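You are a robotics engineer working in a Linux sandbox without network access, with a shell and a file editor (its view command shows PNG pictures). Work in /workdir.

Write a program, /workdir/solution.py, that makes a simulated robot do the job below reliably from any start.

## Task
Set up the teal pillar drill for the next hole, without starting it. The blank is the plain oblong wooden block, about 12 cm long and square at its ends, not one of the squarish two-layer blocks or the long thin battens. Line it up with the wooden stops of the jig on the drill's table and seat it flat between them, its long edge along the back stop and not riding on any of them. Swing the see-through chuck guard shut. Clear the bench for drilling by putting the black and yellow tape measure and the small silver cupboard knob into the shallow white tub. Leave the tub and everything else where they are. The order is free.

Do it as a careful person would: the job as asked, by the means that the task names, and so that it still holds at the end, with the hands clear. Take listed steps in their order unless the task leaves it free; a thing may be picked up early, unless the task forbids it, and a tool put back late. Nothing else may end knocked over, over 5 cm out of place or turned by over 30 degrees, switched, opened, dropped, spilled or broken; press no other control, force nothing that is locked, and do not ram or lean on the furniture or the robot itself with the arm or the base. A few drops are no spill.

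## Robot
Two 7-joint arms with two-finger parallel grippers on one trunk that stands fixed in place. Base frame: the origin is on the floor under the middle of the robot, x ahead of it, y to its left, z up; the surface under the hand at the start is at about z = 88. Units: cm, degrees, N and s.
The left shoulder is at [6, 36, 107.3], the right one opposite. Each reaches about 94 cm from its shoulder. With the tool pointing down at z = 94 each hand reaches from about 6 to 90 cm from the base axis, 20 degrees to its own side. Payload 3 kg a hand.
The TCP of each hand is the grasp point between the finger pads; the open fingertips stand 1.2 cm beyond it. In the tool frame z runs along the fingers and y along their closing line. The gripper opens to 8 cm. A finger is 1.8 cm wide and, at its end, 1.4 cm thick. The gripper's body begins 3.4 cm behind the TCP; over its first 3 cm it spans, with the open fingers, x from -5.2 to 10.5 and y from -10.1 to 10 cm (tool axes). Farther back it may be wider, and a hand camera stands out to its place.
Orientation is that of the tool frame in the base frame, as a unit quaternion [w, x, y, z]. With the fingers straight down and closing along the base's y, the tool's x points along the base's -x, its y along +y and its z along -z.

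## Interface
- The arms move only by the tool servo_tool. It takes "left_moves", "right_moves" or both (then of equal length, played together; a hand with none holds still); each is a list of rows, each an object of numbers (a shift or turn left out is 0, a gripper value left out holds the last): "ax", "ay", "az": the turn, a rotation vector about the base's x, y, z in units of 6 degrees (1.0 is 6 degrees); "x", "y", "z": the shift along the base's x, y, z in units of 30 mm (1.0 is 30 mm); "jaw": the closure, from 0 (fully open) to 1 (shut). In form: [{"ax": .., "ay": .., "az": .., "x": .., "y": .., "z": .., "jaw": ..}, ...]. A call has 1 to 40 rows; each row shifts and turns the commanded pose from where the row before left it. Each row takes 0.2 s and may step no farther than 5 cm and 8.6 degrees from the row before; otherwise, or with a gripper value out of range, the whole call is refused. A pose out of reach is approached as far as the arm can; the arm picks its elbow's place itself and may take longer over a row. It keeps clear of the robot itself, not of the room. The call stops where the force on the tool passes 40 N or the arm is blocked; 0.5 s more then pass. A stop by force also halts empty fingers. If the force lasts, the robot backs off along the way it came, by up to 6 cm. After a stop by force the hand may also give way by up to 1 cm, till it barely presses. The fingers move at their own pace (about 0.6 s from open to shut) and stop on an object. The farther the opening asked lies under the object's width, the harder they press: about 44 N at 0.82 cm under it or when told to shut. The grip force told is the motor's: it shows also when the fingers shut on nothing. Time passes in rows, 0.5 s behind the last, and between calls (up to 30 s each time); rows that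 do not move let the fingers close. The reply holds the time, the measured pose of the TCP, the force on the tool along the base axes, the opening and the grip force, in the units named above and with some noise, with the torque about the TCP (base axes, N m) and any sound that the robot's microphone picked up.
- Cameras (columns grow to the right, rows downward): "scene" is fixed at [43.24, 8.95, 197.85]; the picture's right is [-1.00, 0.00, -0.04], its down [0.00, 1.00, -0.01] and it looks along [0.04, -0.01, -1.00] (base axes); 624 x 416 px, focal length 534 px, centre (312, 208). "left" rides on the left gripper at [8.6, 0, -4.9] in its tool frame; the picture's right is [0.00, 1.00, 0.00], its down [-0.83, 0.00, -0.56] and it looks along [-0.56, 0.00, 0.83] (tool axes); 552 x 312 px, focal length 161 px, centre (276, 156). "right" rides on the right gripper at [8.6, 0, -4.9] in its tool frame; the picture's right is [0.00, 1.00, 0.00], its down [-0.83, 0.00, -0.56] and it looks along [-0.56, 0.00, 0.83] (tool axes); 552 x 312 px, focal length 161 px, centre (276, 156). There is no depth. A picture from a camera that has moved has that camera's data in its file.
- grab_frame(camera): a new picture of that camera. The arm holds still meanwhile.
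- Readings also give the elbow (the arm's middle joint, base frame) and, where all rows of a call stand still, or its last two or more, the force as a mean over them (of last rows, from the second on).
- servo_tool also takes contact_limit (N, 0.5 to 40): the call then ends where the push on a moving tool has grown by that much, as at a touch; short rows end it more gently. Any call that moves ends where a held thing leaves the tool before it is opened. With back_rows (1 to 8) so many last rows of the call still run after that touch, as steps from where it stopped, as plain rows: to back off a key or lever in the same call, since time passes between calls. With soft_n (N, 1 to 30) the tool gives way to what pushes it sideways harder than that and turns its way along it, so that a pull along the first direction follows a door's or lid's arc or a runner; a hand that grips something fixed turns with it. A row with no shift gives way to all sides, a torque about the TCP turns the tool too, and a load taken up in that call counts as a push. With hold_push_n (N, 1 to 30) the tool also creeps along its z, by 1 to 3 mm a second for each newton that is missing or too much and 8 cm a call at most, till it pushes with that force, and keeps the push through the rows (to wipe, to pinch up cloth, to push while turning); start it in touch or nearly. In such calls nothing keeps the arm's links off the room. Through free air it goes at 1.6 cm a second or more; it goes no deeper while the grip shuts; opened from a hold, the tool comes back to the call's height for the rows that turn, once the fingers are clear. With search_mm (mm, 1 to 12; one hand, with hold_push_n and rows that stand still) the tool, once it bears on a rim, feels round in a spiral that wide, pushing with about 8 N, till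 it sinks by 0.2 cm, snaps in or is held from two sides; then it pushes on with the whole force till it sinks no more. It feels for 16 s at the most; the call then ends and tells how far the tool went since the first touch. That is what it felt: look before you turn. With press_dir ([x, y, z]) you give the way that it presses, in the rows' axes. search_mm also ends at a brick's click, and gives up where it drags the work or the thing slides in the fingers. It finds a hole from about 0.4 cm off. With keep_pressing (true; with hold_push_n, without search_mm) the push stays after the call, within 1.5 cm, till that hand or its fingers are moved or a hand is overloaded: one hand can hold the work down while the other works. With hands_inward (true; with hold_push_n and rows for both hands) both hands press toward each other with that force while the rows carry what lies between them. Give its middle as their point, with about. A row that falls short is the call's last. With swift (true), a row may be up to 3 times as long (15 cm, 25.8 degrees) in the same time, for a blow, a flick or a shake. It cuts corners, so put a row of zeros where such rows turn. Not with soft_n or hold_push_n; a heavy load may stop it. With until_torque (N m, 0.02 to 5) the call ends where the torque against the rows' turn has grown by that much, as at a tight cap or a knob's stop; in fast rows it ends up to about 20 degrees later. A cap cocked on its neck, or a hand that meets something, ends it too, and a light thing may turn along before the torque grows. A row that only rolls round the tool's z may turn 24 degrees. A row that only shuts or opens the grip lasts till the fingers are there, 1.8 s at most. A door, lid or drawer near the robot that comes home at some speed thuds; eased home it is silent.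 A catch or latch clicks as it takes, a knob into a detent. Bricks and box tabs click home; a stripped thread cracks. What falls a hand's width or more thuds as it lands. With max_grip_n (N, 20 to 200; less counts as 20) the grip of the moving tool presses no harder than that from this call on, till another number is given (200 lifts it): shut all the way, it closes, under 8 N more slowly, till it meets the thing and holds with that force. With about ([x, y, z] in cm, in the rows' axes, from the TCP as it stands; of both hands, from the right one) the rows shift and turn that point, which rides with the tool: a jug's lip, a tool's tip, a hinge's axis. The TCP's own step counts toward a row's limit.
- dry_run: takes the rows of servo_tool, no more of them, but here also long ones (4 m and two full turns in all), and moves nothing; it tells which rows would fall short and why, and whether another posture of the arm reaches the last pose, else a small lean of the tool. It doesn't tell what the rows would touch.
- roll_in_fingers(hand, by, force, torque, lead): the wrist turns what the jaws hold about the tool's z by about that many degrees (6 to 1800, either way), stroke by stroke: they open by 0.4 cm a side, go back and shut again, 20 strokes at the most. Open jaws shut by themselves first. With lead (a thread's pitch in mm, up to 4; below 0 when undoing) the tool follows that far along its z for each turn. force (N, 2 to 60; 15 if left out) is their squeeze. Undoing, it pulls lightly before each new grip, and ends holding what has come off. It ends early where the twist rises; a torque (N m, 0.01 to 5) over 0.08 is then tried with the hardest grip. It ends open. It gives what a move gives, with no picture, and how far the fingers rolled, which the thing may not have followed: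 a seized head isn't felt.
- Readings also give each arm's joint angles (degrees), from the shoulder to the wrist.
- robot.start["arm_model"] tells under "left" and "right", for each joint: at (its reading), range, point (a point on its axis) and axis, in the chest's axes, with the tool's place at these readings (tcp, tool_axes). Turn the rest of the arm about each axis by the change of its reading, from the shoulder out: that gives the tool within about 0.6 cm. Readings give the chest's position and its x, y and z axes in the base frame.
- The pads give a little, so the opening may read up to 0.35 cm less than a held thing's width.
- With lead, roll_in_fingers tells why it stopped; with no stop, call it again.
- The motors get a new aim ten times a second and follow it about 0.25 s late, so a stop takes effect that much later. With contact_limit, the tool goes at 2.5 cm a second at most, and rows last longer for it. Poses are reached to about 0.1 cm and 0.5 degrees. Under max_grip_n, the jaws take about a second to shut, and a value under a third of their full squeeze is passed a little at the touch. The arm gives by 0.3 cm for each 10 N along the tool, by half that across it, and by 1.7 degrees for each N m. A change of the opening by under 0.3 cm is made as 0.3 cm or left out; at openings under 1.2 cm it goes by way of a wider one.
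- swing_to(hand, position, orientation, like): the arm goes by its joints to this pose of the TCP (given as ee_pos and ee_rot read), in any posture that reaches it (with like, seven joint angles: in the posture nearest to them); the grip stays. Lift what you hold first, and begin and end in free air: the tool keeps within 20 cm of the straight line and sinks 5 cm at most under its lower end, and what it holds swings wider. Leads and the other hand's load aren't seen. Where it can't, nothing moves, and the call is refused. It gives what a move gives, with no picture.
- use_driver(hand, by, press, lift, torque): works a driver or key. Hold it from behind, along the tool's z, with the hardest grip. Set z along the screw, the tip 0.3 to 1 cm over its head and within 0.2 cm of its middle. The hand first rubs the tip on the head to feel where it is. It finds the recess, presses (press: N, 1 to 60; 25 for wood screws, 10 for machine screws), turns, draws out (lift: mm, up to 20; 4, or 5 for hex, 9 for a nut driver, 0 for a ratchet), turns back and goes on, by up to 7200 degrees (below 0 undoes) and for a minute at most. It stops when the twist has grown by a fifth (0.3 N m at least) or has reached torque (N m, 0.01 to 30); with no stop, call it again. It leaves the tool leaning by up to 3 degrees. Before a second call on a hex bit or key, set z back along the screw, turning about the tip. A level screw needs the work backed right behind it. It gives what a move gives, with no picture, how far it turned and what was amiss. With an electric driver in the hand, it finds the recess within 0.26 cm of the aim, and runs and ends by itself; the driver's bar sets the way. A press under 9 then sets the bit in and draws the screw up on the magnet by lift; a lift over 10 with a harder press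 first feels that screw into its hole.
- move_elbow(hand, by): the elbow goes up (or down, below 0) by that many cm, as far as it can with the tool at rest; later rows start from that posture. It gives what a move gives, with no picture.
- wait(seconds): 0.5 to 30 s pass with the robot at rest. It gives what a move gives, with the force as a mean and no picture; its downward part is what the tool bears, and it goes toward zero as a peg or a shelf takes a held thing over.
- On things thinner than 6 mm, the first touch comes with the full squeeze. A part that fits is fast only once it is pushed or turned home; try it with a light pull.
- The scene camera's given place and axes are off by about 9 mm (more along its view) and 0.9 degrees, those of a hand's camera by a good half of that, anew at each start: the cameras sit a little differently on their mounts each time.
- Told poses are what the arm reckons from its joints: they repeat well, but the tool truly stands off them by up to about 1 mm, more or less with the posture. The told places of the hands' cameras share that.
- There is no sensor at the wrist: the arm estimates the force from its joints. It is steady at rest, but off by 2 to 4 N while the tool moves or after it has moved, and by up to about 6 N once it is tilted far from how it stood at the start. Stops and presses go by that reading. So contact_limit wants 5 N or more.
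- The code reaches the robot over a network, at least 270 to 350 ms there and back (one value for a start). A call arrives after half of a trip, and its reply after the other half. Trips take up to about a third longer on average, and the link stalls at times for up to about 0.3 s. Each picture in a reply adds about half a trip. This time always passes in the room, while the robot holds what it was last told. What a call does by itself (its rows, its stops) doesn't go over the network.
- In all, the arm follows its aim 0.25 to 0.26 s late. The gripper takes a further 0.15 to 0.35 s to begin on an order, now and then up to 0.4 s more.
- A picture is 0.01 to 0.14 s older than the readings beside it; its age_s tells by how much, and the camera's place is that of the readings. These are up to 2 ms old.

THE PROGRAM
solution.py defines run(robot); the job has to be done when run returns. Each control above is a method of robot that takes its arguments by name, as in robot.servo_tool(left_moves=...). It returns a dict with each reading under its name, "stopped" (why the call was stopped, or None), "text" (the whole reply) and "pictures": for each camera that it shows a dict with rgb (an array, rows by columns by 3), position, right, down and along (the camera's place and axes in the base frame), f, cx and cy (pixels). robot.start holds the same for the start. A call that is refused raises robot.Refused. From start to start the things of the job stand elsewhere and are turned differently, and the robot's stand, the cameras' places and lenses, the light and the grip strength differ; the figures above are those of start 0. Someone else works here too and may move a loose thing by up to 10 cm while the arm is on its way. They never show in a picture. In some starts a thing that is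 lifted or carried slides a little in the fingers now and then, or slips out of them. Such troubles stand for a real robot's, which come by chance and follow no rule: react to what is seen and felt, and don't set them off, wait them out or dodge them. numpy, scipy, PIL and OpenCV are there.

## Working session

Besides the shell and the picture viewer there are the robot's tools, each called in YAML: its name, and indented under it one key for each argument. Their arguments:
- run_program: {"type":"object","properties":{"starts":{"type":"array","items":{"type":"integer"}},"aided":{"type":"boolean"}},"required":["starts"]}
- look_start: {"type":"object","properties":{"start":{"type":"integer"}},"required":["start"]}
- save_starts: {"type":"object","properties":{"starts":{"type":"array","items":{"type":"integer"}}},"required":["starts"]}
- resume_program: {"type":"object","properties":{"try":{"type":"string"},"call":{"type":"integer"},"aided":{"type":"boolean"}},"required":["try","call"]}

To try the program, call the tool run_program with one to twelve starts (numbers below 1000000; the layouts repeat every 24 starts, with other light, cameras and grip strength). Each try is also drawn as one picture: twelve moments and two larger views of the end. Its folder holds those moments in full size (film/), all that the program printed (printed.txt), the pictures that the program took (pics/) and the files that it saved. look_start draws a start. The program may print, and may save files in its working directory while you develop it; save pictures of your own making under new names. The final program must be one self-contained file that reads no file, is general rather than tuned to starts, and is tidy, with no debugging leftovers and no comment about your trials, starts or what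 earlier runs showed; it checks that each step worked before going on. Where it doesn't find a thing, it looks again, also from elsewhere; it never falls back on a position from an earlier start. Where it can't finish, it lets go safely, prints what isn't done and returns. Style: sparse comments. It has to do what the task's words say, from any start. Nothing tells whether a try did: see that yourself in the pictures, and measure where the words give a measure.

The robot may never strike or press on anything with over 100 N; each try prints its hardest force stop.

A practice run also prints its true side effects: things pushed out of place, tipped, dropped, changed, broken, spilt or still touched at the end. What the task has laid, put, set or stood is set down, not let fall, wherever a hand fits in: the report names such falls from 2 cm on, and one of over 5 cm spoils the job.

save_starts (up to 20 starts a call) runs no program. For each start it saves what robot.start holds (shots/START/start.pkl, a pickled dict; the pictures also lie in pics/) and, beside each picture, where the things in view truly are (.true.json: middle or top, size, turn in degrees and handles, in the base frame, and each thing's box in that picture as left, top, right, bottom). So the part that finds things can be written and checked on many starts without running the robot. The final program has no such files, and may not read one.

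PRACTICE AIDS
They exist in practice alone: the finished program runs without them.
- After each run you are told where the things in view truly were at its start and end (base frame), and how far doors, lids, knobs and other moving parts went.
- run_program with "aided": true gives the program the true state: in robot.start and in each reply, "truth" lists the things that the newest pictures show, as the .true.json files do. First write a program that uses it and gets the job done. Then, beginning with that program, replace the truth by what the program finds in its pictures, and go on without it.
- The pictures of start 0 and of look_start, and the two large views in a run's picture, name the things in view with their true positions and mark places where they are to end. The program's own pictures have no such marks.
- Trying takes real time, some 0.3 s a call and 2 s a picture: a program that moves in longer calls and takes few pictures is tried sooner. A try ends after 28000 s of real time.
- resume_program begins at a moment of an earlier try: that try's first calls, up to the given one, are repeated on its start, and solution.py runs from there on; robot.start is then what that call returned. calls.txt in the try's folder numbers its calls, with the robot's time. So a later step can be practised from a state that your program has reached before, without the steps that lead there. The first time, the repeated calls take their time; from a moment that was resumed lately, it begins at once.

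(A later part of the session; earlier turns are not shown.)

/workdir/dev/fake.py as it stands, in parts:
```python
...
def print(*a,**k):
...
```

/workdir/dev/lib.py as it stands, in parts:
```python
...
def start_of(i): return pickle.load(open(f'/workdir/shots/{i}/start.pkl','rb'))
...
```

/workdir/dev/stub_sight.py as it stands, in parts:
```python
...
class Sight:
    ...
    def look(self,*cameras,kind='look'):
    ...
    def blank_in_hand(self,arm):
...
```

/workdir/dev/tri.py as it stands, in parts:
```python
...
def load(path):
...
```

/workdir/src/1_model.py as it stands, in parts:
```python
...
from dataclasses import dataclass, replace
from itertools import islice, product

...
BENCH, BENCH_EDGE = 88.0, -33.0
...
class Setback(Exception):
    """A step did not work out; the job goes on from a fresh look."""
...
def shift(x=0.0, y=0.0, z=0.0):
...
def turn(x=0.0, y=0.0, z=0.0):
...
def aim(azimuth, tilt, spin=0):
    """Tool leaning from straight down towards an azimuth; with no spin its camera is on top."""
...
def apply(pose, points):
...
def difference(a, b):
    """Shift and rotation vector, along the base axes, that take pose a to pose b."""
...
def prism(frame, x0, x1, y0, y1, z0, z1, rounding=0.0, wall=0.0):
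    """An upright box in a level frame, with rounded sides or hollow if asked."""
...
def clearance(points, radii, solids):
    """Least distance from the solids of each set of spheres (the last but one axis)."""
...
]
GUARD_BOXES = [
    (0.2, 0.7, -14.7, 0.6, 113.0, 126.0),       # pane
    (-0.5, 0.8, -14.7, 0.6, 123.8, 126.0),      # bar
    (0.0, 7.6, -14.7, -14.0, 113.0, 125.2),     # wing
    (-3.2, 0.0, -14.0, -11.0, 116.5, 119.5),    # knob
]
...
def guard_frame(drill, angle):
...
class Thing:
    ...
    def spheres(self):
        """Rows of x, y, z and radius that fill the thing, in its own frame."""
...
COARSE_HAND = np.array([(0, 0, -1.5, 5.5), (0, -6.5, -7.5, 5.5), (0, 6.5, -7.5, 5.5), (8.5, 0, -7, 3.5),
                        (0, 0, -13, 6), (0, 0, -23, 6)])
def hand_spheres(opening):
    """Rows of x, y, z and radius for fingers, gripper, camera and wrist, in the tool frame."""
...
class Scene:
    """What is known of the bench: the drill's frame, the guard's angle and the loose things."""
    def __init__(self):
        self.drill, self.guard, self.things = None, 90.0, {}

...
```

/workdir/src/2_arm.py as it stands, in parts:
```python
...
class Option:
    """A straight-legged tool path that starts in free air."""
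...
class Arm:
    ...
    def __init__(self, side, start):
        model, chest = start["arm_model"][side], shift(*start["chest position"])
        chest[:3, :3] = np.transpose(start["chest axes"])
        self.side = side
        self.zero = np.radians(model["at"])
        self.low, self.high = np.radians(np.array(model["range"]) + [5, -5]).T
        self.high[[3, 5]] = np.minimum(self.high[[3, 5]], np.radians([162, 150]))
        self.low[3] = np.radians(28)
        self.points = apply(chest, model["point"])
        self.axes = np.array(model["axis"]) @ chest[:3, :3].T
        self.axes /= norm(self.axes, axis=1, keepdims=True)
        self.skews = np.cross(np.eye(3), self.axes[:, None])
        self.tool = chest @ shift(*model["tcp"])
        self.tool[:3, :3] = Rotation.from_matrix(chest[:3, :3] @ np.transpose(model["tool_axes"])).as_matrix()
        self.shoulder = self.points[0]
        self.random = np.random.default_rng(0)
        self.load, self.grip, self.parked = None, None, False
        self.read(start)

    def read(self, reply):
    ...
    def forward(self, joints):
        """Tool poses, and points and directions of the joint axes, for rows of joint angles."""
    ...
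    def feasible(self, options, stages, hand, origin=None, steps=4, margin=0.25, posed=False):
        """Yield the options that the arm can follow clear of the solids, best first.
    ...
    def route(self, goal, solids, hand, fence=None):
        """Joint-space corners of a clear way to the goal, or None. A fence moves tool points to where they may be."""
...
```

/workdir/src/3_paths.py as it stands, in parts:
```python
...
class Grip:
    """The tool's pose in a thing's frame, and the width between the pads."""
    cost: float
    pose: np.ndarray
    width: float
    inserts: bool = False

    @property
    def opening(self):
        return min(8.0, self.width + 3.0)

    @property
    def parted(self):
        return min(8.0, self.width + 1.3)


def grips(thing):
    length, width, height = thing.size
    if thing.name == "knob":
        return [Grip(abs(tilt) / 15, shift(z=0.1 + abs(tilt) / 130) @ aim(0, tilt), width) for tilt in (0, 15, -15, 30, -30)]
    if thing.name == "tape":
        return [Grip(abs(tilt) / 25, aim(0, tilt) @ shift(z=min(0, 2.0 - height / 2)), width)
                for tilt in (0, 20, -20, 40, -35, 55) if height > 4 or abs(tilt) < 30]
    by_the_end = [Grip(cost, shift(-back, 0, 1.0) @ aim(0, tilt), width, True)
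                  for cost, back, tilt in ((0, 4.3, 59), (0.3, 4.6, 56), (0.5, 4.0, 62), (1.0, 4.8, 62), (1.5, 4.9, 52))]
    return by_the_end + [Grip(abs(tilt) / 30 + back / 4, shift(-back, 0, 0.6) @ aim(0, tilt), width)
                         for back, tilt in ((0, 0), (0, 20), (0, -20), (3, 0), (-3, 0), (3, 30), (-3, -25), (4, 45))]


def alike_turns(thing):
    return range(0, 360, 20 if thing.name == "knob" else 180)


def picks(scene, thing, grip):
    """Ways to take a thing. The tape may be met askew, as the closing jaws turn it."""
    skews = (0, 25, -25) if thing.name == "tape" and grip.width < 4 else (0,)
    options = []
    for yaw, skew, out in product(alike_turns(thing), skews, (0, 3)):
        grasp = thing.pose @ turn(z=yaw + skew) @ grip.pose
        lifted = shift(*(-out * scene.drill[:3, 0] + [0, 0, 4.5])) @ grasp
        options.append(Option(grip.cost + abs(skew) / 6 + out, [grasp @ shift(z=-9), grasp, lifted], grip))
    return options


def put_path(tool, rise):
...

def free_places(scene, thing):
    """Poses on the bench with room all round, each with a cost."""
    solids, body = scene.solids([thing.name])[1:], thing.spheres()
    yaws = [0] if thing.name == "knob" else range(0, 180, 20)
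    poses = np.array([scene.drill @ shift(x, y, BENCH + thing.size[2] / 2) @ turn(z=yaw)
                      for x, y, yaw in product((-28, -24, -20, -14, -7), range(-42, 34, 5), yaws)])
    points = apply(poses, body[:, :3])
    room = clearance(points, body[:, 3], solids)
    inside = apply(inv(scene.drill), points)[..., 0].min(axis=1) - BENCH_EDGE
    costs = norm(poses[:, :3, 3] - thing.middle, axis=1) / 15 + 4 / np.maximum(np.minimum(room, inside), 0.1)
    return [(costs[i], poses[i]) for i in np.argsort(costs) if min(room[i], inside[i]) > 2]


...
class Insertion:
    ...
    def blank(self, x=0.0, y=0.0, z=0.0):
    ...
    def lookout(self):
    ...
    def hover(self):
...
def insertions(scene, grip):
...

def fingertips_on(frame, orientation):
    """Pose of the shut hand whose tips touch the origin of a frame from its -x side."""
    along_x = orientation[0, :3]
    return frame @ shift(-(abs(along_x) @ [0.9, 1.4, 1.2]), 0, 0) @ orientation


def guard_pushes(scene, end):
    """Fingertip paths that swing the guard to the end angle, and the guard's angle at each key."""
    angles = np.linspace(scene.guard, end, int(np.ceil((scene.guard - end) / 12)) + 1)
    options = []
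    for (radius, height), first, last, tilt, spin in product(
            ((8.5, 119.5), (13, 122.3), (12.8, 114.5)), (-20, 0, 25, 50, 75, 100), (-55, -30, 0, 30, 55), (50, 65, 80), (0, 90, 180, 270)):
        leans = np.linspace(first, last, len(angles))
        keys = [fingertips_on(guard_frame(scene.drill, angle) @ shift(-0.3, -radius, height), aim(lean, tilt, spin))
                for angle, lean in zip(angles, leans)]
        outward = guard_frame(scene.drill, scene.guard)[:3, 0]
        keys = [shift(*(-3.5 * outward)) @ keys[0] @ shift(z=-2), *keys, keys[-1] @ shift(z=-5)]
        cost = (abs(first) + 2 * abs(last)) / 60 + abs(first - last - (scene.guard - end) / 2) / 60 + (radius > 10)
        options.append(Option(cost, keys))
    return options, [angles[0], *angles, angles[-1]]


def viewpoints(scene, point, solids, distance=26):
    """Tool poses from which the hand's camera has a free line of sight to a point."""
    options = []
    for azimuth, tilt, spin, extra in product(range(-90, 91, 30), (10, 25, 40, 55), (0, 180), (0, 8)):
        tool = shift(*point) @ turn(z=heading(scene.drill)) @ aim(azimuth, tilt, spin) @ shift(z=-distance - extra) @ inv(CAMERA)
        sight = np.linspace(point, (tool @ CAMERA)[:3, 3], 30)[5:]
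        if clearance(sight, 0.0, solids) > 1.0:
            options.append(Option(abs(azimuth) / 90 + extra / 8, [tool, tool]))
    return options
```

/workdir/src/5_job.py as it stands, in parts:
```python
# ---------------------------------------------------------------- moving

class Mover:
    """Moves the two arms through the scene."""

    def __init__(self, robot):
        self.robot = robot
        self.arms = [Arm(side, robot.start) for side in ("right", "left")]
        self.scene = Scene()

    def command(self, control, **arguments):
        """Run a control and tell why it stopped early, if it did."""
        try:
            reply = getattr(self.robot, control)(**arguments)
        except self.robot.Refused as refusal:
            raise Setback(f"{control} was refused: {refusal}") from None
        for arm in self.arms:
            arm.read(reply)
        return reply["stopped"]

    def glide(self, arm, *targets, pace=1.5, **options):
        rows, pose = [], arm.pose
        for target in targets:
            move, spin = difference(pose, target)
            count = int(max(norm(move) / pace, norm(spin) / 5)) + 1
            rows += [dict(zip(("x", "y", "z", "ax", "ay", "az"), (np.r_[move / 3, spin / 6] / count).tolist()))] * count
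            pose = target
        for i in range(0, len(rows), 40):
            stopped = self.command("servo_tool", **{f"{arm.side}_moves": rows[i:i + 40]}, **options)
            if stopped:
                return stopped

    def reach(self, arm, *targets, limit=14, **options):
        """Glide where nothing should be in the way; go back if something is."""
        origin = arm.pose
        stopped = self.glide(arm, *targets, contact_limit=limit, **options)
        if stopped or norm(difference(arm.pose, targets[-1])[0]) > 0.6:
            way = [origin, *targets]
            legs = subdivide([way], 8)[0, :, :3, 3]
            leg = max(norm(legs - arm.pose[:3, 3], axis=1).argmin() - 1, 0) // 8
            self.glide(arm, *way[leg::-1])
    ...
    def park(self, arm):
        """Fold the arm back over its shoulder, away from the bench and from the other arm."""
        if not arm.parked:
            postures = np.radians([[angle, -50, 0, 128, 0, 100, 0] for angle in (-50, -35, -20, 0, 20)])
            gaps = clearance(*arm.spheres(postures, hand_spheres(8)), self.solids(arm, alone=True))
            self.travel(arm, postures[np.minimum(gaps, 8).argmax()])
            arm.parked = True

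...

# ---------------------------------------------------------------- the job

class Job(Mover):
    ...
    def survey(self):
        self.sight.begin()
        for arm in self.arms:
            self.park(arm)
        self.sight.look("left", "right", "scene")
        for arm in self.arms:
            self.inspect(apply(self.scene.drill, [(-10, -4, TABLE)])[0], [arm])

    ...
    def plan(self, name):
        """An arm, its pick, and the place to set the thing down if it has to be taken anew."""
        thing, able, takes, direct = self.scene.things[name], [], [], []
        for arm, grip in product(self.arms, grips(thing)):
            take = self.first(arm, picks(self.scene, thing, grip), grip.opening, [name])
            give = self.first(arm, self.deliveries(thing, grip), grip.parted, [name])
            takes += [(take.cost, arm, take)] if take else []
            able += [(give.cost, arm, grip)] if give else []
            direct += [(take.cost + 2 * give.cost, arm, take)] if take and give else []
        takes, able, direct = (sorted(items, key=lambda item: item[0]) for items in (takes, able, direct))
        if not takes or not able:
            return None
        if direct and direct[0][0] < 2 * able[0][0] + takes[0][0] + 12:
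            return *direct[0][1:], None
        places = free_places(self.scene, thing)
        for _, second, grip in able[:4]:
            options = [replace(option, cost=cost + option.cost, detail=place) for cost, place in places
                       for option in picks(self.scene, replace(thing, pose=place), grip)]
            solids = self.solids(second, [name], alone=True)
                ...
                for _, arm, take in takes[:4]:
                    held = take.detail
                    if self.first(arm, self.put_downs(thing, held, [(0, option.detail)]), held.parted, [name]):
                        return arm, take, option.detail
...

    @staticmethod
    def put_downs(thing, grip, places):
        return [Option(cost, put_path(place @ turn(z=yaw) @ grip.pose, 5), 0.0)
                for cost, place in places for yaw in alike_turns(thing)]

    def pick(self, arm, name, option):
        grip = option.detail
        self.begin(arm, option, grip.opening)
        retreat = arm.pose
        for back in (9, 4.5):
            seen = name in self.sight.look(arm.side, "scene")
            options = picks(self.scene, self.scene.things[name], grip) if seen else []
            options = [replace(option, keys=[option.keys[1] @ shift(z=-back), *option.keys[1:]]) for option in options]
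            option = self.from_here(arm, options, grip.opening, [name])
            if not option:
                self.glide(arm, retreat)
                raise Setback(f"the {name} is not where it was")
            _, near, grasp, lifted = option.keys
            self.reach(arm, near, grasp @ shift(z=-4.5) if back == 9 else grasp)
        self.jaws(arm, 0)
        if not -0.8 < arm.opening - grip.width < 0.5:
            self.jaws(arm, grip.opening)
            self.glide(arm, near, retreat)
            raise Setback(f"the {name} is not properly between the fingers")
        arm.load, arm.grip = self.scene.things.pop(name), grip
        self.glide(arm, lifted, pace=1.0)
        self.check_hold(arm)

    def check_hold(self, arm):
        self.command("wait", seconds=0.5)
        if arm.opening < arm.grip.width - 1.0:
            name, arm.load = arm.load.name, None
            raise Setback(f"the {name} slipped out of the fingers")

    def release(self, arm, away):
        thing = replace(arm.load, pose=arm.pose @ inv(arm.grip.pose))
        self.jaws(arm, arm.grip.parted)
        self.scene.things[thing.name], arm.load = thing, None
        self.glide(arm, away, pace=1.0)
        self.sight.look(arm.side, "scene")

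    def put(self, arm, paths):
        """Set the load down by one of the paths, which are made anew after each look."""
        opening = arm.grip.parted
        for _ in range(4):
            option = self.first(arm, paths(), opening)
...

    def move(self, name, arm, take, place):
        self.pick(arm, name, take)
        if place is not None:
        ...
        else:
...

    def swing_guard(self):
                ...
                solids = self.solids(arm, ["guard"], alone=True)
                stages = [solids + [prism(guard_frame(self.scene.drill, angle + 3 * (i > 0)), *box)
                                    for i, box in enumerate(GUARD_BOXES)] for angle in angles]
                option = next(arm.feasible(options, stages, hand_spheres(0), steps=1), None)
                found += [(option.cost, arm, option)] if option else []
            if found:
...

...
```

```bash
cd /workdir; python - <<'E'
p='/workdir/src/3_paths.py'; s=open(p).read()
a=s.index("def guard_pushes"); b=s.index("def viewpoints")
s=s[:a]+'''def guard_pushes(scene, end):
    """Fingertip paths that swing the guard to the end angle, and the guard's angle at each key."""
    angles = np.linspace(scene.guard, end, int(np.ceil((scene.guard - end) / 12)) + 1)
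    frames = np.array([guard_frame(scene.drill, angle) for angle in angles])
    pane, knob = shift(-0.3, -8.5, 119.5), shift(-3.7, -12.5, 118.0)
    options = []
    for first, last, tilt, spin in product((-30, 0, 25, 50, 75, 100), (-60, -30, 0, 30, 60, 80), (50, 65, 80), (0, 90, 180, 270)):
        tips = np.array([aim(lean, tilt, spin) for lean in np.linspace(first, last, len(angles))])
        tips[:, 0, 3] = -abs(tips[:, 0, :3]) @ [0.9, 1.4, 1.2]
        cost = (abs(first) + 2 * abs(last)) / 60 + abs(first - last - (scene.guard - end) / 2) / 60
        for spot in (pane, knob):
            keys = frames @ spot @ tips
            keys = [shift(*(-3 * frames[0, :3, 0])) @ keys[0] @ shift(z=-3), *keys, keys[-1] @ shift(z=-5)]
            options.append(Option(cost + (spot is knob), keys))
    return options, [angles[0], *angles, angles[-1]]


'''+s[b:]
a=s.index("def fingertips_on"); b=s.index("def guard_pushes"); s=s[:a]+s[b:]
s=s.replace('''def alike_turns(thing):
    return range(0, 360, 20 if thing.name == "knob" else 180)
''','''def alike_turns(thing):
    return [turn(z=yaw) for yaw in range(0, 360, 20 if thing.name == "knob" else 180)]
''')
s=s.replace('''    options = []
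    for yaw, skew, out in product(alike_turns(thing), skews, (0, 3)):
        grasp = thing.pose @ turn(z=yaw + skew) @ grip.pose
''','''    rolls = (0, 90, 180, 270) if abs(thing.pose[2, 0]) > 0.7 else (0,)
    options = []
    for roll, alike, skew, out in product(rolls, alike_turns(thing), skews, (0, 3)):
        grasp = thing.pose @ turn(x=roll) @ alike @ turn(z=skew) @ grip.pose
''')
s=s.replace('''def free_places(''','''def put_downs(thing, grip, places):
    return [Option(cost, put_path(place @ alike @ grip.pose, 4), 0.0) for cost, place in places for alike in alike_turns(thing)]


def free_places(''')
s=s.replace("for x, y, yaw in product((-28, -24, -20, -14, -7), range(-42, 34, 5), yaws)])","for x, y, yaw in product((-28, -24, -20, -14, -7, 0), range(-42, 34, 4), yaws)])")
s=s.replace("costs = norm(poses[:, :3, 3] - thing.middle, axis=1) / 15 + 4 / np.maximum(np.minimum(room, inside), 0.1)","costs = norm(poses[:, :3, 3] - thing.middle, axis=1) / 15 + 4 / np.maximum(room, 0.1) + 12 / np.maximum(inside, 0.1)")
open(p,'w').write(s)

p='/workdir/src/5_job.py'; s=open(p).read()
s='''# ---------------------------------------------------------------- moving

class Mover:
    """Moves the two arms through the scene."""

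    def __init__(self, robot):
        self.robot = robot
        self.arms = [Arm(side, robot.start) for side in ("right", "left")]
        self.scene = Scene()

    def command(self, control, **arguments):
        """Run a control and tell why it stopped early, if it did. A load that is gone is a setback."""
        reply = getattr(self.robot, control)(**arguments)
        for arm in self.arms:
            arm.read(reply)
        for arm in self.arms:
            if arm.load and (arm.opening < arm.grip.least or "left the tool" in (reply["stopped"] or "")):
                name, arm.load = arm.load.name, None
                self.scene.last_seen[name] = (arm.pose @ inv(arm.grip.pose))[:3, 3]
                raise Setback(f"the {name} slipped out of the fingers")
        return reply["stopped"]

    def glide(self, arm, *targets, pace=1.5, **options):
        rows, pose = [], arm.pose
        for target in targets:
            move, spin = difference(pose, target)
            count = int(max(norm(move) / pace, norm(spin) / 5)) + 1
            rows += [dict(zip(("x", "y", "z", "ax", "ay", "az"), (np.r_[move / 3, spin / 6] / count).tolist()))] * count
            pose = target
        for i in range(0, len(rows), 40):
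            stopped = self.command("servo_tool", **{f"{arm.side}_moves": rows[i:i + 40]}, **options)
            if stopped:
                return stopped

    def reach(self, arm, target, **options):
        """Glide where nothing should be in the way; go back if something is."""
        origin = arm.pose
        stopped = self.glide(arm, target, contact_limit=14, **options)
        if stopped or norm(difference(arm.pose, target)[0]) > 0.6:
            self.glide(arm, origin)
            raise Setback(f"the {arm.side} hand did not get through: {stopped or 'out of reach'}")

    def jaws(self, arm, opening):
        self.command("servo_tool", **{f"{arm.side}_moves": [{"jaw": 1 - opening / 8}] * 3}, max_grip_n=200)

    def other(self, arm):
        return self.arms[arm is self.arms[0]]

    def solids(self, arm, without=(), planning=False):
        """The scene and the rest of the robot; when planning, with the other arm at its rest."""
        other = self.other(arm)
        centres, radii = other.spheres((other.rest if planning else other.joints)[None], COARSE_HAND)
        return [*self.scene.solids([*without, *([arm.load.name] if arm.load else [])]),
                *(prism(np.eye(4), *box) for box in TRUNK_BOXES),
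                prism(shift(*other.shoulder[:2]), -15, 15, -15, 15, 0, 120, 15),
                *(prism(shift(*centre), -r, r, -r, r, -r, r, r) for centre, r in zip(centres[0], radii + 3))]

    def outline(self, arm):
        hand = hand_spheres(arm.opening)
        if arm.load:
            body = arm.load.spheres()
            hand = np.r_[hand, np.c_[apply(inv(arm.grip.pose), body[:, :3]), body[:, 3]]]
        return hand

    def fences(self, arm, goal):
        """Bounds for a load, tightest first: over the bench, and the lower the nearer its edge."""
        drill = self.scene.drill
        ends = apply(inv(drill), arm.forward(np.array([arm.joints, goal]))[0][:, :3, 3])
        front = min(*ends[:, 0], BENCH_EDGE + 7)
        low = max(*(ends[:, 2] - 0.7 * (ends[:, 0] - front)), ends[:, 2].min())

        def fence(points, rise):
            x, y, z = apply(inv(drill), points).T
            x = np.maximum(x, front)
            return apply(drill, np.c_[x, y, np.minimum(z, np.minimum(low + 0.7 * (x - front), ends[:, 2].max()) + rise)])

        return [partial(fence, rise=rise) for rise in (1, 5, 18)] if arm.load else []

    def travel(self, arm, goal):
        solids, hand = self.solids(arm), self.outline(arm)
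        routes = (arm.route(goal, solids, hand, fence) for fence in [*self.fences(arm, goal), None, None])
        corners = next(filter(None, routes), None)
        if not corners:
            arm.doubt += 2
            raise Setback(f"no clear way for the {arm.side} arm")
        arm.parked = False
        for corner in corners:
            count = int(np.degrees(abs(corner - arm.joints) * [1, 1, 1, 1, 0.7, 0.7, 0.4]).max() / 35) + 1
            for step in np.linspace(arm.joints, corner, count + 1)[1:]:
                pose = arm.forward(step[None])[0][0]
                x, y, z, w = Rotation.from_matrix(pose[:3, :3]).as_quat().tolist()
                try:
                    stopped = self.command("swing_to", hand=arm.side, position=pose[:3, 3].tolist(),
                                           orientation=[w, x, y, z], like=np.degrees(step).tolist())
                except self.robot.Refused:
                    way = arm.forward(np.linspace(arm.joints, step, 6)[1:])[0]
                    stopped = self.glide(arm, *way, contact_limit=20) or norm(difference(arm.pose, pose)[0]) > 1 and "out of reach"
                if stopped:
                    arm.doubt += 2
                    raise Setback(f"the {arm.side} arm did not get through: {stopped}")

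    def choose_rests(self):
        """Postures folded up beside the shoulders, away from the bench and from each other."""
        postures = np.radians([[angle, -30, 0, 115, 0, 95, 0] for angle in (-75, -60, -45, -30, -15, 0, 20)])
        for arm in self.arms:
            gaps = clearance(*arm.spheres(postures, hand_spheres(8)), self.scene.solids())
            arm.rest = postures[np.minimum(gaps, 10).argmax()]

    def park(self, arm):
        if not arm.parked:
            self.travel(arm, arm.rest)
            arm.parked = True

    def begin(self, arm, option, opening=None):
        """Bring the arm to the first pose of a path."""
        self.park(self.other(arm))
        if opening is not None and abs(arm.opening - opening) > 0.3:
            self.jaws(arm, opening)
        self.travel(arm, option.first)

    def first(self, arm, options, opening, without=(), **settings):
        """The best of the options that the arm can follow, or None."""
        return next(arm.feasible(options, self.solids(arm, without, planning=True), hand_spheres(opening), **settings), None)

    def from_here(self, arm, options, opening, without=()):
        """The best of the options that begin about where the hand is, or None."""
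        gaps = [[norm(part) for part in difference(arm.pose, option.keys[0])] for option in options]
        options = [replace(option, cost=option.cost + move / 2 + spin / 5, keys=[arm.pose, *option.keys])
                   for option, (move, spin) in zip(options, gaps) if move < 3 and spin < 25]
        return self.first(arm, options, opening, without, posed=True, margin=0.1)


'''+s[s.index("# ---------------------------------------------------------------- the job"):]
s=s.replace("alone=True","planning=True").replace("self.put_downs","put_downs")
a=s.index("    @staticmethod"); b=s.index("    def pick("); s=s[:a]+s[b:]
s=s.replace("        self.sight.begin()\n","        self.sight.begin()\n        self.choose_rests()\n")
a=s.index("    def pick("); b=s.index("    def move(")
s=s[:a]+'''    def pick(self, arm, name, option):
        grip = option.detail
        self.begin(arm, option, grip.opening)
        retreat = arm.pose
        try:
            for back, cameras in ((9, [arm.side, "scene"]), (4.5, [arm.side])):
                options = picks(self.scene, self.scene.things[name], grip) if name in self.sight.look(*cameras) else []
                options = [replace(option, keys=[option.keys[1] @ shift(z=-back), *option.keys[1:]]) for option in options]
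                option = self.from_here(arm, options, grip.opening, [name])
                if not option:
                    raise Setback(f"the {name} is not where it was")
                _, near, grasp, lifted = option.keys
                self.glide(arm, near, contact_limit=14)
                self.reach(arm, grasp @ shift(z=4.5 - back))
            self.jaws(arm, 0)
            if not grip.least < arm.opening < grip.width + 0.6:
                self.jaws(arm, grip.opening)
                raise Setback(f"the {name} is not properly between the fingers")
        except Setback:
            self.glide(arm, retreat, contact_limit=14)
            raise
        arm.load, arm.grip = self.scene.things.pop(name), grip
        self.glide(arm, lifted, pace=1.0)

    def release(self, arm, away):
        thing, arm.load = replace(arm.load, pose=arm.pose @ inv(arm.grip.pose)), None
        self.scene.things[thing.name] = thing
        self.jaws(arm, arm.grip.parted)
        self.glide(arm, away, pace=1.0)
        self.sight.look(arm.side)

    def put(self, arm, paths):
        """Set the load down by one of the paths, which are made anew after each look."""
        for _ in range(4):
            option = self.first(arm, paths(), arm.grip.parted)
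            if not option:
                break
            self.begin(arm, option)
            self.sight.look(arm.side, "scene")
            option = self.from_here(arm, paths(), arm.grip.parted)
            if option:
                _, above, down, away = option.keys
                if not self.glide(arm, above, shift(z=2.5) @ down, contact_limit=7, pace=1.0):
                    self.glide(arm, shift(z=-0.4 if option.detail == 0 else 0) @ down, contact_limit=6, pace=0.25)
                rise = arm.pose[2, 3] - down[2, 3]
                if rise < 1.8:
                    return self.release(arm, shift(z=max(rise, 0)) @ away)
                self.glide(arm, above)
        raise Setback(f"no way to set the {arm.load.name} down")

    def insert(self, arm):
        """Seat the held blank in the jig, steering by the hand's camera."""
        option = self.first(arm, insertions(self.scene, arm.grip), arm.grip.parted)
        if not option:
            raise Setback("no way into the jig with this grip")
        way = option.detail

        def tool(blank):
            return self.scene.drill @ blank @ arm.grip.pose

        def measure(*ahead):
            arm.grip = replace(arm.grip, pose=self.sight.blank_in_hand(arm))
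            path = Option(0, [arm.pose, *map(tool, ahead)])
            if ahead and not self.first(arm, [path], arm.grip.parted, posed=True, margin=0.05):
                raise Setback("the blank has shifted too far in the fingers")
            return inv(self.scene.drill) @ arm.pose @ inv(arm.grip.pose)

        self.begin(arm, option)
        way_out, stations = [], [way.lookout(), way.hover(), way.blank()]
        try:
            for i in range(2):
                way_out.insert(0, arm.pose)
                measure(*stations[i:])
                self.reach(arm, tool(stations[i]))
            way_out.insert(0, arm.pose)
            for x, y in ((0, 0), (0, 0), (0, 0.25), (0.25, 0), (-0.25, 0), (0, -0.25)):
                measure(way.blank())
                self.glide(arm, tool(way.blank(x, y, 1.45)), pace=0.3, contact_limit=10)
                self.glide(arm, tool(way.blank(x, y, -0.1)), pace=0.2, contact_limit=7)
                if apply(inv(way.blank()) @ measure(), [(-6, 0, 0), (6, 0, 0)])[:, 2].max() < 0.55:
                    self.glide(arm, shift(*self.scene.drill[:3, 0] * 0.3) @ arm.pose, pace=0.1, contact_limit=5)
                    self.release(arm, arm.pose @ shift(z=-6))
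                    self.glide(arm, way_out[-1], contact_limit=14)
                    return
                self.glide(arm, shift(z=way_out[0][2, 3] - arm.pose[2, 3]) @ arm.pose, pace=0.5)
            raise Setback("the blank does not go into the jig")
        except Setback:
            if not arm.load:
                self.jaws(arm, arm.grip.parted)
                way_out = [arm.pose @ shift(z=-6)]
            self.glide(arm, *way_out, contact_limit=14)
            raise

'''+s[b:]
s=s.replace('''                stages = [solids + [prism(guard_frame(self.scene.drill, angle + 3 * (i > 0)), *box)
                                    for i, box in enumerate(GUARD_BOXES)] for angle in angles]
''','''                stages = [solids + [prism(guard_frame(self.scene.drill, angle), *box) for box in GUARD_BOXES] for angle in angles]
''')
s=s.replace("takes += [(take.cost, arm, take)]","takes += [(take.cost + arm.doubt, arm, take)]").replace("direct += [(take.cost + 2 * give.cost, arm, take)]","direct += [(take.cost + arm.doubt + 2 * give.cost, arm, take)]").replace("able += [(give.cost, arm, grip)]","able += [(give.cost + arm.doubt / 2, arm, grip)]").replace("found += [(option.cost, arm, option)] if option else []","found += [(option.cost + arm.doubt, arm, option)] if option else []")
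s=s.replace('''self.sight.look("left", "right", "scene")
        print''','''self.sight.look(*[arm.side for arm in self.arms if not arm.parked], "scene")
        print''')
open(p,'w').write(s)

p='/workdir/src/3_paths.py'; s=open(p).read()
s=s.replace('''    width: float
    inserts: bool = False
''','''    width: float
    least: float
    inserts: bool = False
''').replace('''and the width between the pads."""''','''the width between the pads and the least that still holds it."""''')
s=s.replace("@ aim(0, tilt), width) for tilt in (0, 15","@ aim(0, tilt), width, 0.7) for tilt in (0, 15").replace("2.0 - height / 2)), width)","2.0 - height / 2)), width, width - 1.2)").replace("aim(0, tilt), width, True)","aim(0, tilt), width, 3.9, True)").replace("0.6) @ aim(0, tilt), width)","0.6) @ aim(0, tilt), width, 3.9)")
open(p,'w').write(s)
p='/workdir/src/2_arm.py'; s=open(p).read()
s=s.replace("        self.load, self.grip, self.parked = None, None, False\n","        self.load, self.grip, self.rest, self.parked, self.doubt = None, None, None, False, 0.0\n")
open(p,'w').write(s)
p='/workdir/src/1_model.py'; s=open(p).read()
s=s.replace("from itertools","from functools import partial\nfrom itertools")
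s=s.replace("self.drill, self.guard, self.things = None, 90.0, {}","self.drill, self.guard, self.things, self.last_seen = None, 90.0, {}, {}")
s=s.replace("GUARD_BOXES = [","TRUNK_BOXES = [(-25.0, -15.0, -5.0, 5.0, 0.0, 250.0, 5.0), (-26.0, 15.0, -50.0, 50.0, 0.0, 78.0)]\nGUARD_BOXES = [")
open(p,'w').write(s)
E
export OMP_NUM_THREADS=1; python - <<'E'
exec(open('/workdir/dev/lib.py').read())
R=Arm('right',start_of(0))
for q in ([-75,-30,0,115,0,95,0],[-45,-30,0,115,0,95,0]):
    P,p,_=R.forward(np.radians([q])); print(P[0,:3,3].round(),P[0,:3,2].round(2),p[0,3].round())
E
(timeout 550 python dev/fake.py 0 3 11 22 2 14 > /tmp/a.txt 2>&1 &  timeout 550 python dev/fake.py 4 7 8 10 12 13 15 16 17 18 19 20 21 23 > /tmp/b.txt 2>&1; wait); cat /tmp/a.txt /tmp/b.txt | grep -v -E 'release|survey|calls'
```

```text
[ 16. -72. 130.] [-0. -0. -1.] [  4. -28. 139.]
[ 33. -63. 130.] [ 0. -0. -1.] [ -0. -30. 139.]
== start 0
   plan blank left cost 0.9 grip [3.  0.  0.6] tilt 0 relay (array([-14., -22.]), 160) 3.0s
   plan blank right cost 3.6 grip [-4.3  0.   1. ] tilt 59 relay None 3.1s
       right Insertion(side=-1, roll=0, front=6) 6.5
   plan knob right cost 4.3 grip [0.  0.  0.2] tilt 15 relay None 2.9s
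      route None True 1.4s [ 52.  46.   8.  71. -23.  62. -92.] [ 46.   9. -31. 119.  -7.  63. -42.]
   plan tape right cost 9.6 grip [0.8 0.  1.1] tilt -35 relay None 3.2s
   swing_guard 0 1.3s
The drill is set up.
== start 3
   plan blank right cost 2.8 grip [-4.3  0.   1. ] tilt 59 relay None 2.4s
       right Insertion(side=-1, roll=0, front=6) 5.5
   plan knob right cost 3.4 grip [0.  0.  0.1] tilt 0 relay None 2.6s
   plan tape right cost 1.5 grip [0.  0.  1.4] tilt 0 relay None 2.9s
   swing_guard 10.906744183780047 0.7s
   swing_guard 10.906744183779697 0.3s
   swing_guard 10.906744183779697 0.3s
   swing_guard 10.906744183779697 0.3s
   swing_guard 10.906744183779697 0.3s
   swing_guard 10.906744183779697 0.3s
   swing_guard 10.906744183779697 0.3s
   swing_guard 10.906744183779697 0.3s
   swing_guard 10.906744183779697 0.3s
   swing_guard 10.906744183779697 0.3s
   swing_guard 10.906744183779697 0.3s
   swing_guard 10.90674418377955 0.3s
   swing_guard 10.90674418377955 0.3s
   swing_guard 10.90674418377955 0.3s
   swing_guard 10.90674418377955 0.3s
   swing_guard 10.90674418377955 0.3s
   swing_guard 10.90674418377955 0.3s
   swing_guard 10.90674418377955 0.3s
   swing_guard 10.90674418377955 0.3s
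   swing_guard 10.90674418377955 0.3s
   swing_guard 10.90674418377955 0.3s
Not done: guard
== start 11
   plan blank right cost 3.5 grip [0.  0.  0.6] tilt 0 relay (array([ -7., -26.]), 20) 1.8s
   plan blank right cost 2.0 grip [-4.3  0.   1. ] tilt 59 relay None 2.2s
       right Insertion(side=-1, roll=0, front=6) 4.6
   plan knob right cost 1.8 grip [0.  0.  0.1] tilt 0 relay None 2.7s
   plan tape right cost 4.0 grip [0.5 0.  1.3] tilt -20 relay None 2.7s
   swing_guard 10.90674418377949 0.4s
   swing_guard 10.90674418377949 0.3s
   swing_guard 10.90674418377949 0.3s
   swing_guard 10.90674418377949 0.3s
   swing_guard 10.90674418377949 0.3s
   swing_guard 10.90674418377949 0.3s
   swing_guard 10.90674418377949 0.3s
   swing_guard 10.90674418377949 0.3s
   swing_guard 10.90674418377949 0.3s
   swing_guard 10.90674418377949 0.3s
   swing_guard 10.90674418377949 0.3s
   swing_guard 10.90674418377949 0.3s
   swing_guard 10.90674418377949 0.3s
   swing_guard 10.90674418377949 0.3s
   swing_guard 10.90674418377949 0.3s
   swing_guard 10.90674418377949 0.3s
   swing_guard 10.90674418377949 0.3s
   swing_guard 10.90674418377949 0.3s
   swing_guard 10.90674418377949 0.3s
   swing_guard 10.90674418377949 0.3s
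Not done: guard
== start 22
   plan blank right cost 2.9 grip [3.  0.  0.6] tilt 0 relay (array([  0., -22.]), 120) 1.8s
   plan blank right cost 2.1 grip [-4.3  0.   1. ] tilt 59 relay None 1.8s
       right Insertion(side=-1, roll=0, front=6) 3.7
   plan knob right cost 5.5 grip [0.  0.  0.2] tilt 15 relay None 2.4s
   plan tape right cost 7.6 grip [0.5 0.  1.3] tilt -20 relay None 2.9s
   swing_guard 10.906744183779926 0.7s
   swing_guard 10.906744183779782 0.3s
   swing_guard 10.906744183779617 0.3s
   swing_guard 10.906744183779617 0.3s
   swing_guard 10.906744183779617 0.3s
   swing_guard 10.906744183779582 0.3s
   swing_guard 10.906744183779582 0.3s
   swing_guard 10.906744183779582 0.3s
   swing_guard 10.906744183779582 0.3s
   swing_guard 10.906744183779582 0.3s
   swing_guard 10.906744183779582 0.3s
   swing_guard 10.906744183779582 0.3s
   swing_guard 10.906744183779582 0.3s
   swing_guard 10.906744183779582 0.3s
   swing_guard 10.906744183779582 0.3s
   swing_guard 10.906744183779582 0.3s
   swing_guard 10.906744183779582 0.3s
   swing_guard 10.906744183779582 0.3s
   swing_guard 10.906744183779582 0.3s
   swing_guard 10.906744183779582 0.3s
Not done: guard
== start 2
   plan blank left cost 2.3 grip [0.  0.  0.6] tilt 0 relay (array([-14., -22.]), 0) 2.1s
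   plan blank left cost 2.0 grip [-4.3  0.   1. ] tilt 59 relay None 2.0s
       left Insertion(side=-1, roll=0, front=6) 5.7
   plan knob left cost 7.3 grip [0.  0.  0.2] tilt 15 relay None 2.0s
      route None True 1.9s [  71.   46. -113.  160.   71.   57.   83.] [ 46.  51. -75.  96.  60.  86.  40.]
      route None True 2.2s [  71.   46. -113.  160.   71.   57.   83.] [ 46.  51. -75.  96.  60.  86.  40.]
      route None True 2.6s [  71.   46. -113.  160.   71.   57.   83.] [ 46.  51. -75.  96.  60.  86.  40.]
      route None False 2.7s [  71.   46. -113.  160.   71.   57.   83.] [ 46.  51. -75.  96.  60.  86.  40.]
   plan tape left cost 5.6 grip [0.  0.  1.4] tilt 0 relay None 2.4s
   swing_guard 0 2.2s
The drill is set up.
== start 14
   plan blank left cost 2.1 grip [3.  0.  0.6] tilt 0 relay (array([-7., 26.]), 0) 2.1s
      route None True 0.6s [-127.  -41.  105.  116.   46.   61.   78.] [-91.   3.  23. 135.  -2.  42. -22.]
      route None True 1.0s [-127.  -41.  105.  116.   46.   61.   78.] [-91.   3.  23. 135.  -2.  42. -22.]
      route None True 1.2s [-127.  -41.  105.  116.   46.   61.   78.] [-91.   3.  23. 135.  -2.  42. -22.]
   plan blank left cost 4.8 grip [-4.3  0.   1. ] tilt 59 relay None 2.0s
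       left Insertion(side=-1, roll=0, front=6) 5.7
      route None True 0.7s [-21.  -7. -50. 148. 132.  27.  26.] [ 58.  54. -82. 101.  -3.  91. -74.]
      route None True 1.2s [-21.  -7. -50. 148. 132.  27.  26.] [ 58.  54. -82. 101.  -3.  91. -74.]
      route None True 1.4s [-21.  -7. -50. 148. 132.  27.  26.] [ 58.  54. -82. 101.  -3.  91. -74.]
      route None False 1.4s [-21.  -7. -50. 148. 132.  27.  26.] [ 58.  54. -82. 101.  -3.  91. -74.]
      route None False 1.5s [-21.  -7. -50. 148. 132.  27.  26.] [ 58.  54. -82. 101.  -3.  91. -74.]
Setback: no clear way for the left arm
   plan blank left cost 2.5 grip [-4.3  0.   1. ] tilt 59 relay None 2.0s
       left Insertion(side=1, roll=0, front=6) 6.1
   plan knob left cost 7.6 grip [0.  0.  0.3] tilt -30 relay None 2.2s
      route None True 1.2s [ 11. -70. -78. 160. -41.  77. -97.] [ 32.   0. -25. 140.  33.  12. -45.]
      route None True 1.6s [ 11. -70. -78. 160. -41.  77. -97.] [ 32.   0. -25. 140.  33.  12. -45.]
      route None True 1.9s [ 11. -70. -78. 160. -41.  77. -97.] [ 32.   0. -25. 140.  33.  12. -45.]
   plan tape left cost 8.6 grip [0.  0.  1.4] tilt 0 relay None 2.1s
   swing_guard 0 0.8s
The drill is set up.
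== start 4
   plan blank right cost 4.1 grip [0.  0.  0.6] tilt -20 relay (array([  0., -22.]), 20) 2.7s
   plan blank left cost 5.2 grip [-4.3  0.   1. ] tilt 59 relay None 2.9s
       left Insertion(side=1, roll=0, front=6) 6.8
      route None True 0.7s [ 19.  57.  33.  68. -97.  64. -74.] [  3.  27. -19.  89.  64.  91.  60.]
      route None True 0.9s [ 19.  57.  33.  68. -97.  64. -74.] [  3.  27. -19.  89.  64.  91.  60.]
      route None True 0.8s [ 19.  57.  33.  68. -97.  64. -74.] [  3.  27. -19.  89.  64.  91.  60.]
   plan knob left cost 3.4 grip [0.  0.  0.2] tilt -15 relay None 3.0s
      route None True 1.8s [  8.   0.   5. 141.  25.  35. -87.] [ 36.  44.  17.  71. -17.  52.  15.]
   plan tape right cost 8.1 grip [0.5 0.  1.3] tilt -20 relay None 2.8s
   swing_guard 0 0.8s
The drill is set up.
== start 7
   plan blank left cost 2.2 grip [3.  0.  0.6] tilt 0 relay (array([-14., -26.]), 160) 3.0s
   plan blank right cost 2.7 grip [-4.3  0.   1. ] tilt 59 relay None 3.1s
       right Insertion(side=-1, roll=0, front=6) 6.4
   plan knob right cost 4.5 grip [0.  0.  0.3] tilt 30 relay None 2.6s
   plan tape right cost 5.4 grip [0.  0.  1.4] tilt 0 relay None 3.3s
   swing_guard 0 0.8s
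The drill is set up.
== start 8
   plan blank right cost 4.6 grip [3.  0.  0.6] tilt 0 relay (array([  0., -22.]), 80) 2.6s
   plan blank right cost 2.7 grip [-4.3  0.   1. ] tilt 59 relay None 2.7s
       right Insertion(side=-1, roll=0, front=6) 3.8
   plan knob right cost 3.8 grip [0.  0.  0.1] tilt 0 relay None 3.2s
   plan tape right cost 3.2 grip [0.5 0.  1.3] tilt -20 relay None 3.4s
   swing_guard 0 0.8s
The drill is set up.
== start 10
   plan blank left cost 2.7 grip [3.  0.  0.6] tilt 0 relay (array([-14., -26.]), 60) 2.8s
   plan blank right cost 2.8 grip [-4.3  0.   1. ] tilt 59 relay None 2.9s
       right Insertion(side=-1, roll=0, front=6) 4.6
   plan knob right cost 3.4 grip [0.  0.  0.2] tilt -15 relay None 2.3s
   plan tape right cost 1.5 grip [0.  0.  1.4] tilt 0 relay None 2.7s
   swing_guard 0 1.0s
The drill is set up.
== start 12
   plan blank left cost 2.5 grip [3.  0.  0.6] tilt -25 relay (array([-20., -22.]), 0) 2.0s
   plan blank left cost 1.9 grip [-4.3  0.   1. ] tilt 59 relay None 2.0s
       left Insertion(side=1, roll=4, front=6) 12.9
      route None True 1.1s [-81. -53. 111. 115. -41.  -1. -79.] [-30.  36.  27.  79.  44.  78.  67.]
   plan knob right cost 3.6 grip [0.  0.  0.1] tilt 0 relay None 3.0s
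      route None True 2.2s [-95. -66. 112.  70.  59.  79.  43.] [-113.  -64.   97.   91.   64.   83.   39.]
   plan tape right cost 2.5 grip [0.5 0.  1.3] tilt -20 relay None 3.5s
   swing_guard 0 0.8s
The drill is set up.
== start 13
   plan blank right cost 2.3 grip [3.  0.  0.6] tilt 0 relay (array([-14., -30.]), 20) 3.1s
   plan blank left cost 4.5 grip [-4.3  0.   1. ] tilt 59 relay None 3.0s
       left Insertion(side=1, roll=0, front=6) 6.8
      route None True 0.8s [ 23.  52.  44.  81. -99.  79. -64.] [ 12.  29. -31.  89.  69.  95.  58.]
      route None True 1.1s [ 23.  52.  44.  81. -99.  79. -64.] [ 12.  29. -31.  89.  69.  95.  58.]
      route None True 1.0s [ 23.  52.  44.  81. -99.  79. -64.] [ 12.  29. -31.  89.  69.  95.  58.]
   plan knob right cost 4.7 grip [0.  0.  0.1] tilt 0 relay None 2.6s
      route None True 1.8s [-75. -51. 104. 111.  55.  66.  27.] [-100.  -50.   86.  127.   54.   70.  -62.]
   plan tape right cost 1.4 grip [0.  0.  1.4] tilt 0 relay None 3.2s
   swing_guard 0 0.8s
The drill is set up.
== start 15
   plan blank right cost 6.1 grip [0.  0.  0.6] tilt -20 relay (array([  0., -26.]), 20) 1.8s
   plan blank left cost 3.6 grip [-4.3  0.   1. ] tilt 59 relay None 2.1s
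       left Insertion(side=1, roll=0, front=6) 9.4
      route None True 1.1s [-116.  -58.  139.   74.  -35.   33.  -86.] [-24.  29.  11.  86.  51.  87.  63.]
      route None True 1.9s [-116.  -58.  139.   74.  -35.   33.  -86.] [-24.  29.  11.  86.  51.  87.  63.]
      route None True 1.7s [-116.  -58.  139.   74.  -35.   33.  -86.] [-24.  29.  11.  86.  51.  87.  63.]
   plan knob right cost 3.7 grip [0.  0.  0.1] tilt 0 relay None 2.8s
   plan tape right cost 1.6 grip [0.  0.  1.4] tilt 0 relay None 3.2s
   swing_guard 0 0.6s
The drill is set up.
== start 16
   plan blank left cost 10.2 grip [-4.8  0.   1. ] tilt 62 relay None 1.4s
       left Insertion(side=1, roll=0, front=6) 11.1
      route None True 0.7s [ -70.  -40.   98.  132. -102.    9.  -25.] [-29.  30.  15.  86.  51.  88.  62.]
      route None True 1.5s [ -70.  -40.   98.  132. -102.    9.  -25.] [-29.  30.  15.  86.  51.  88.  62.]
      route None True 1.3s [ -70.  -40.   98.  132. -102.    9.  -25.] [-29.  30.  15.  86.  51.  88.  62.]
   plan knob left cost 2.6 grip [0.  0.  0.1] tilt 0 relay None 3.2s
      route None True 1.7s [-17.  -3.  31. 144.   3.  39.  -8.] [ 20.  42.  36.  76. -25.  69.  -2.]
   plan tape left cost 3.5 grip [0.5 0.  1.3] tilt -20 relay None 3.6s
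   swing_guard 0 0.9s
The drill is set up.
== start 17
   plan blank right cost 6.7 grip [-3.   0.   0.6] tilt 30 relay (array([-14., -22.]), 0) 1.5s
   plan blank left cost 3.6 grip [-4.3  0.   1. ] tilt 59 relay None 2.5s
       left Insertion(side=1, roll=4, front=6) 11.0
      route None True 1.1s [   1.   42.   45.  100. -113.   51.  -66.] [  1.  35. -18.  77.  67.  91.  60.]
      route None True 1.3s [   1.   42.   45.  100. -113.   51.  -66.] [  1.  35. -18.  77.  67.  91.  60.]
      route None True 1.1s [   1.   42.   45.  100. -113.   51.  -66.] [  1.  35. -18.  77.  67.  91.  60.]
   plan knob left cost 5.5 grip [0.  0.  0.3] tilt -30 relay None 1.9s
   plan tape right cost 6.2 grip [0.5 0.  1.3] tilt -20 relay None 2.4s
   swing_guard 0 0.8s
The drill is set up.
== start 18
   plan blank NONE 0.5s
   plan knob left cost 4.0 grip [0.  0.  0.2] tilt -15 relay (array([-20., -26.]), 0) 2.5s
      route None True 1.0s [-101.  -50.  105.  116.   69.   52.  -50.] [-107.  -62.  118.   78.   64.   60.  -36.]
   plan blank NONE 0.5s
   plan knob right cost 3.1 grip [0.  0.  0.1] tilt 0 relay None 2.9s
   plan blank NONE 0.5s
   plan tape right cost 11.4 grip [0.8 0.  1.1] tilt -35 relay None 2.6s
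   plan blank NONE 0.5s
Setback: no way was found for: blank, guard
   plan blank NONE 0.5s
Setback: no way was found for: blank, guard
   plan blank NONE 0.5s
Setback: no way was found for: blank, guard
GAVE UP
== start 19
   plan blank right cost 2.2 grip [3.  0.  0.6] tilt 0 relay (array([ -7., -22.]), 20) 2.3s
   plan blank left cost 3.1 grip [-4.3  0.   1. ] tilt 59 relay None 2.5s
       left Insertion(side=1, roll=0, front=6) 9.0
      route None True 1.0s [-102.  -48.  129.   98.  -43.   26.  -76.] [-22.  29.   8.  86.  52.  88.  62.]
   plan knob right cost 4.7 grip [0.  0.  0.2] tilt -15 relay None 3.0s
      route None True 1.8s [-94. -58. 127.  74.  43.  55.  12.] [-94. -55.  95. 112.  44.  67.  65.]
   plan tape right cost 2.6 grip [0.  0.  1.4] tilt 0 relay None 3.4s
   swing_guard 0 0.6s
The drill is set up.
== start 20
   plan blank left cost 0.9 grip [3.  0.  0.6] tilt 0 relay (array([-20., -30.]), 60) 3.4s
   plan blank right cost 2.2 grip [-4.3  0.   1. ] tilt 59 relay None 2.8s
       right Insertion(side=-1, roll=0, front=6) 3.7
   plan knob right cost 3.0 grip [0.  0.  0.1] tilt 0 relay None 2.8s
      route None True 2.1s [-77. -33. 119. 114.  36.  54.  83.] [-115.  -39.  111.  105.   40.   65.   22.]
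   plan tape right cost 2.0 grip [0.  0.  1.4] tilt 0 relay None 3.1s
   swing_guard 0 0.9s
The drill is set up.
== start 21
   plan blank left cost 1.2 grip [-4.3  0.   1. ] tilt 59 relay None 2.4s
       left Insertion(side=1, roll=4, front=6) 12.9
      route None True 1.2s [-86. -50. 122. 103. -34.  31. -77.] [-19.  34.  11.  79.  53.  82.  64.]
      route None True 2.3s [-86. -50. 122. 103. -34.  31. -77.] [-19.  34.  11.  79.  53.  82.  64.]
      route None True 1.9s [-86. -50. 122. 103. -34.  31. -77.] [-19.  34.  11.  79.  53.  82.  64.]
   plan knob right cost 5.3 grip [0.  0.  0.2] tilt 15 relay None 2.4s
   plan tape right cost 2.5 grip [0.5 0.  1.3] tilt -20 relay None 2.8s
   swing_guard 0 1.0s
The drill is set up.
== start 23
   plan blank left cost 1.3 grip [3.  0.  0.6] tilt 0 relay (array([-20., -30.]), 0) 2.3s
   plan blank left cost 2.5 grip [-4.3  0.   1. ] tilt 59 relay None 2.3s
       left Insertion(side=1, roll=4, front=6) 13.0
      route None True 1.2s [-89. -50. 123. 101. -44.  13. -79.] [-17.  34.   9.  78.  54.  83.  64.]
   plan knob right cost 4.7 grip [0.  0.  0.2] tilt -15 relay None 2.3s
   plan tape right cost 5.7 grip [0.8 0.  1.1] tilt -35 relay None 2.4s
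   swing_guard 0 0.8s
The drill is set up.
```

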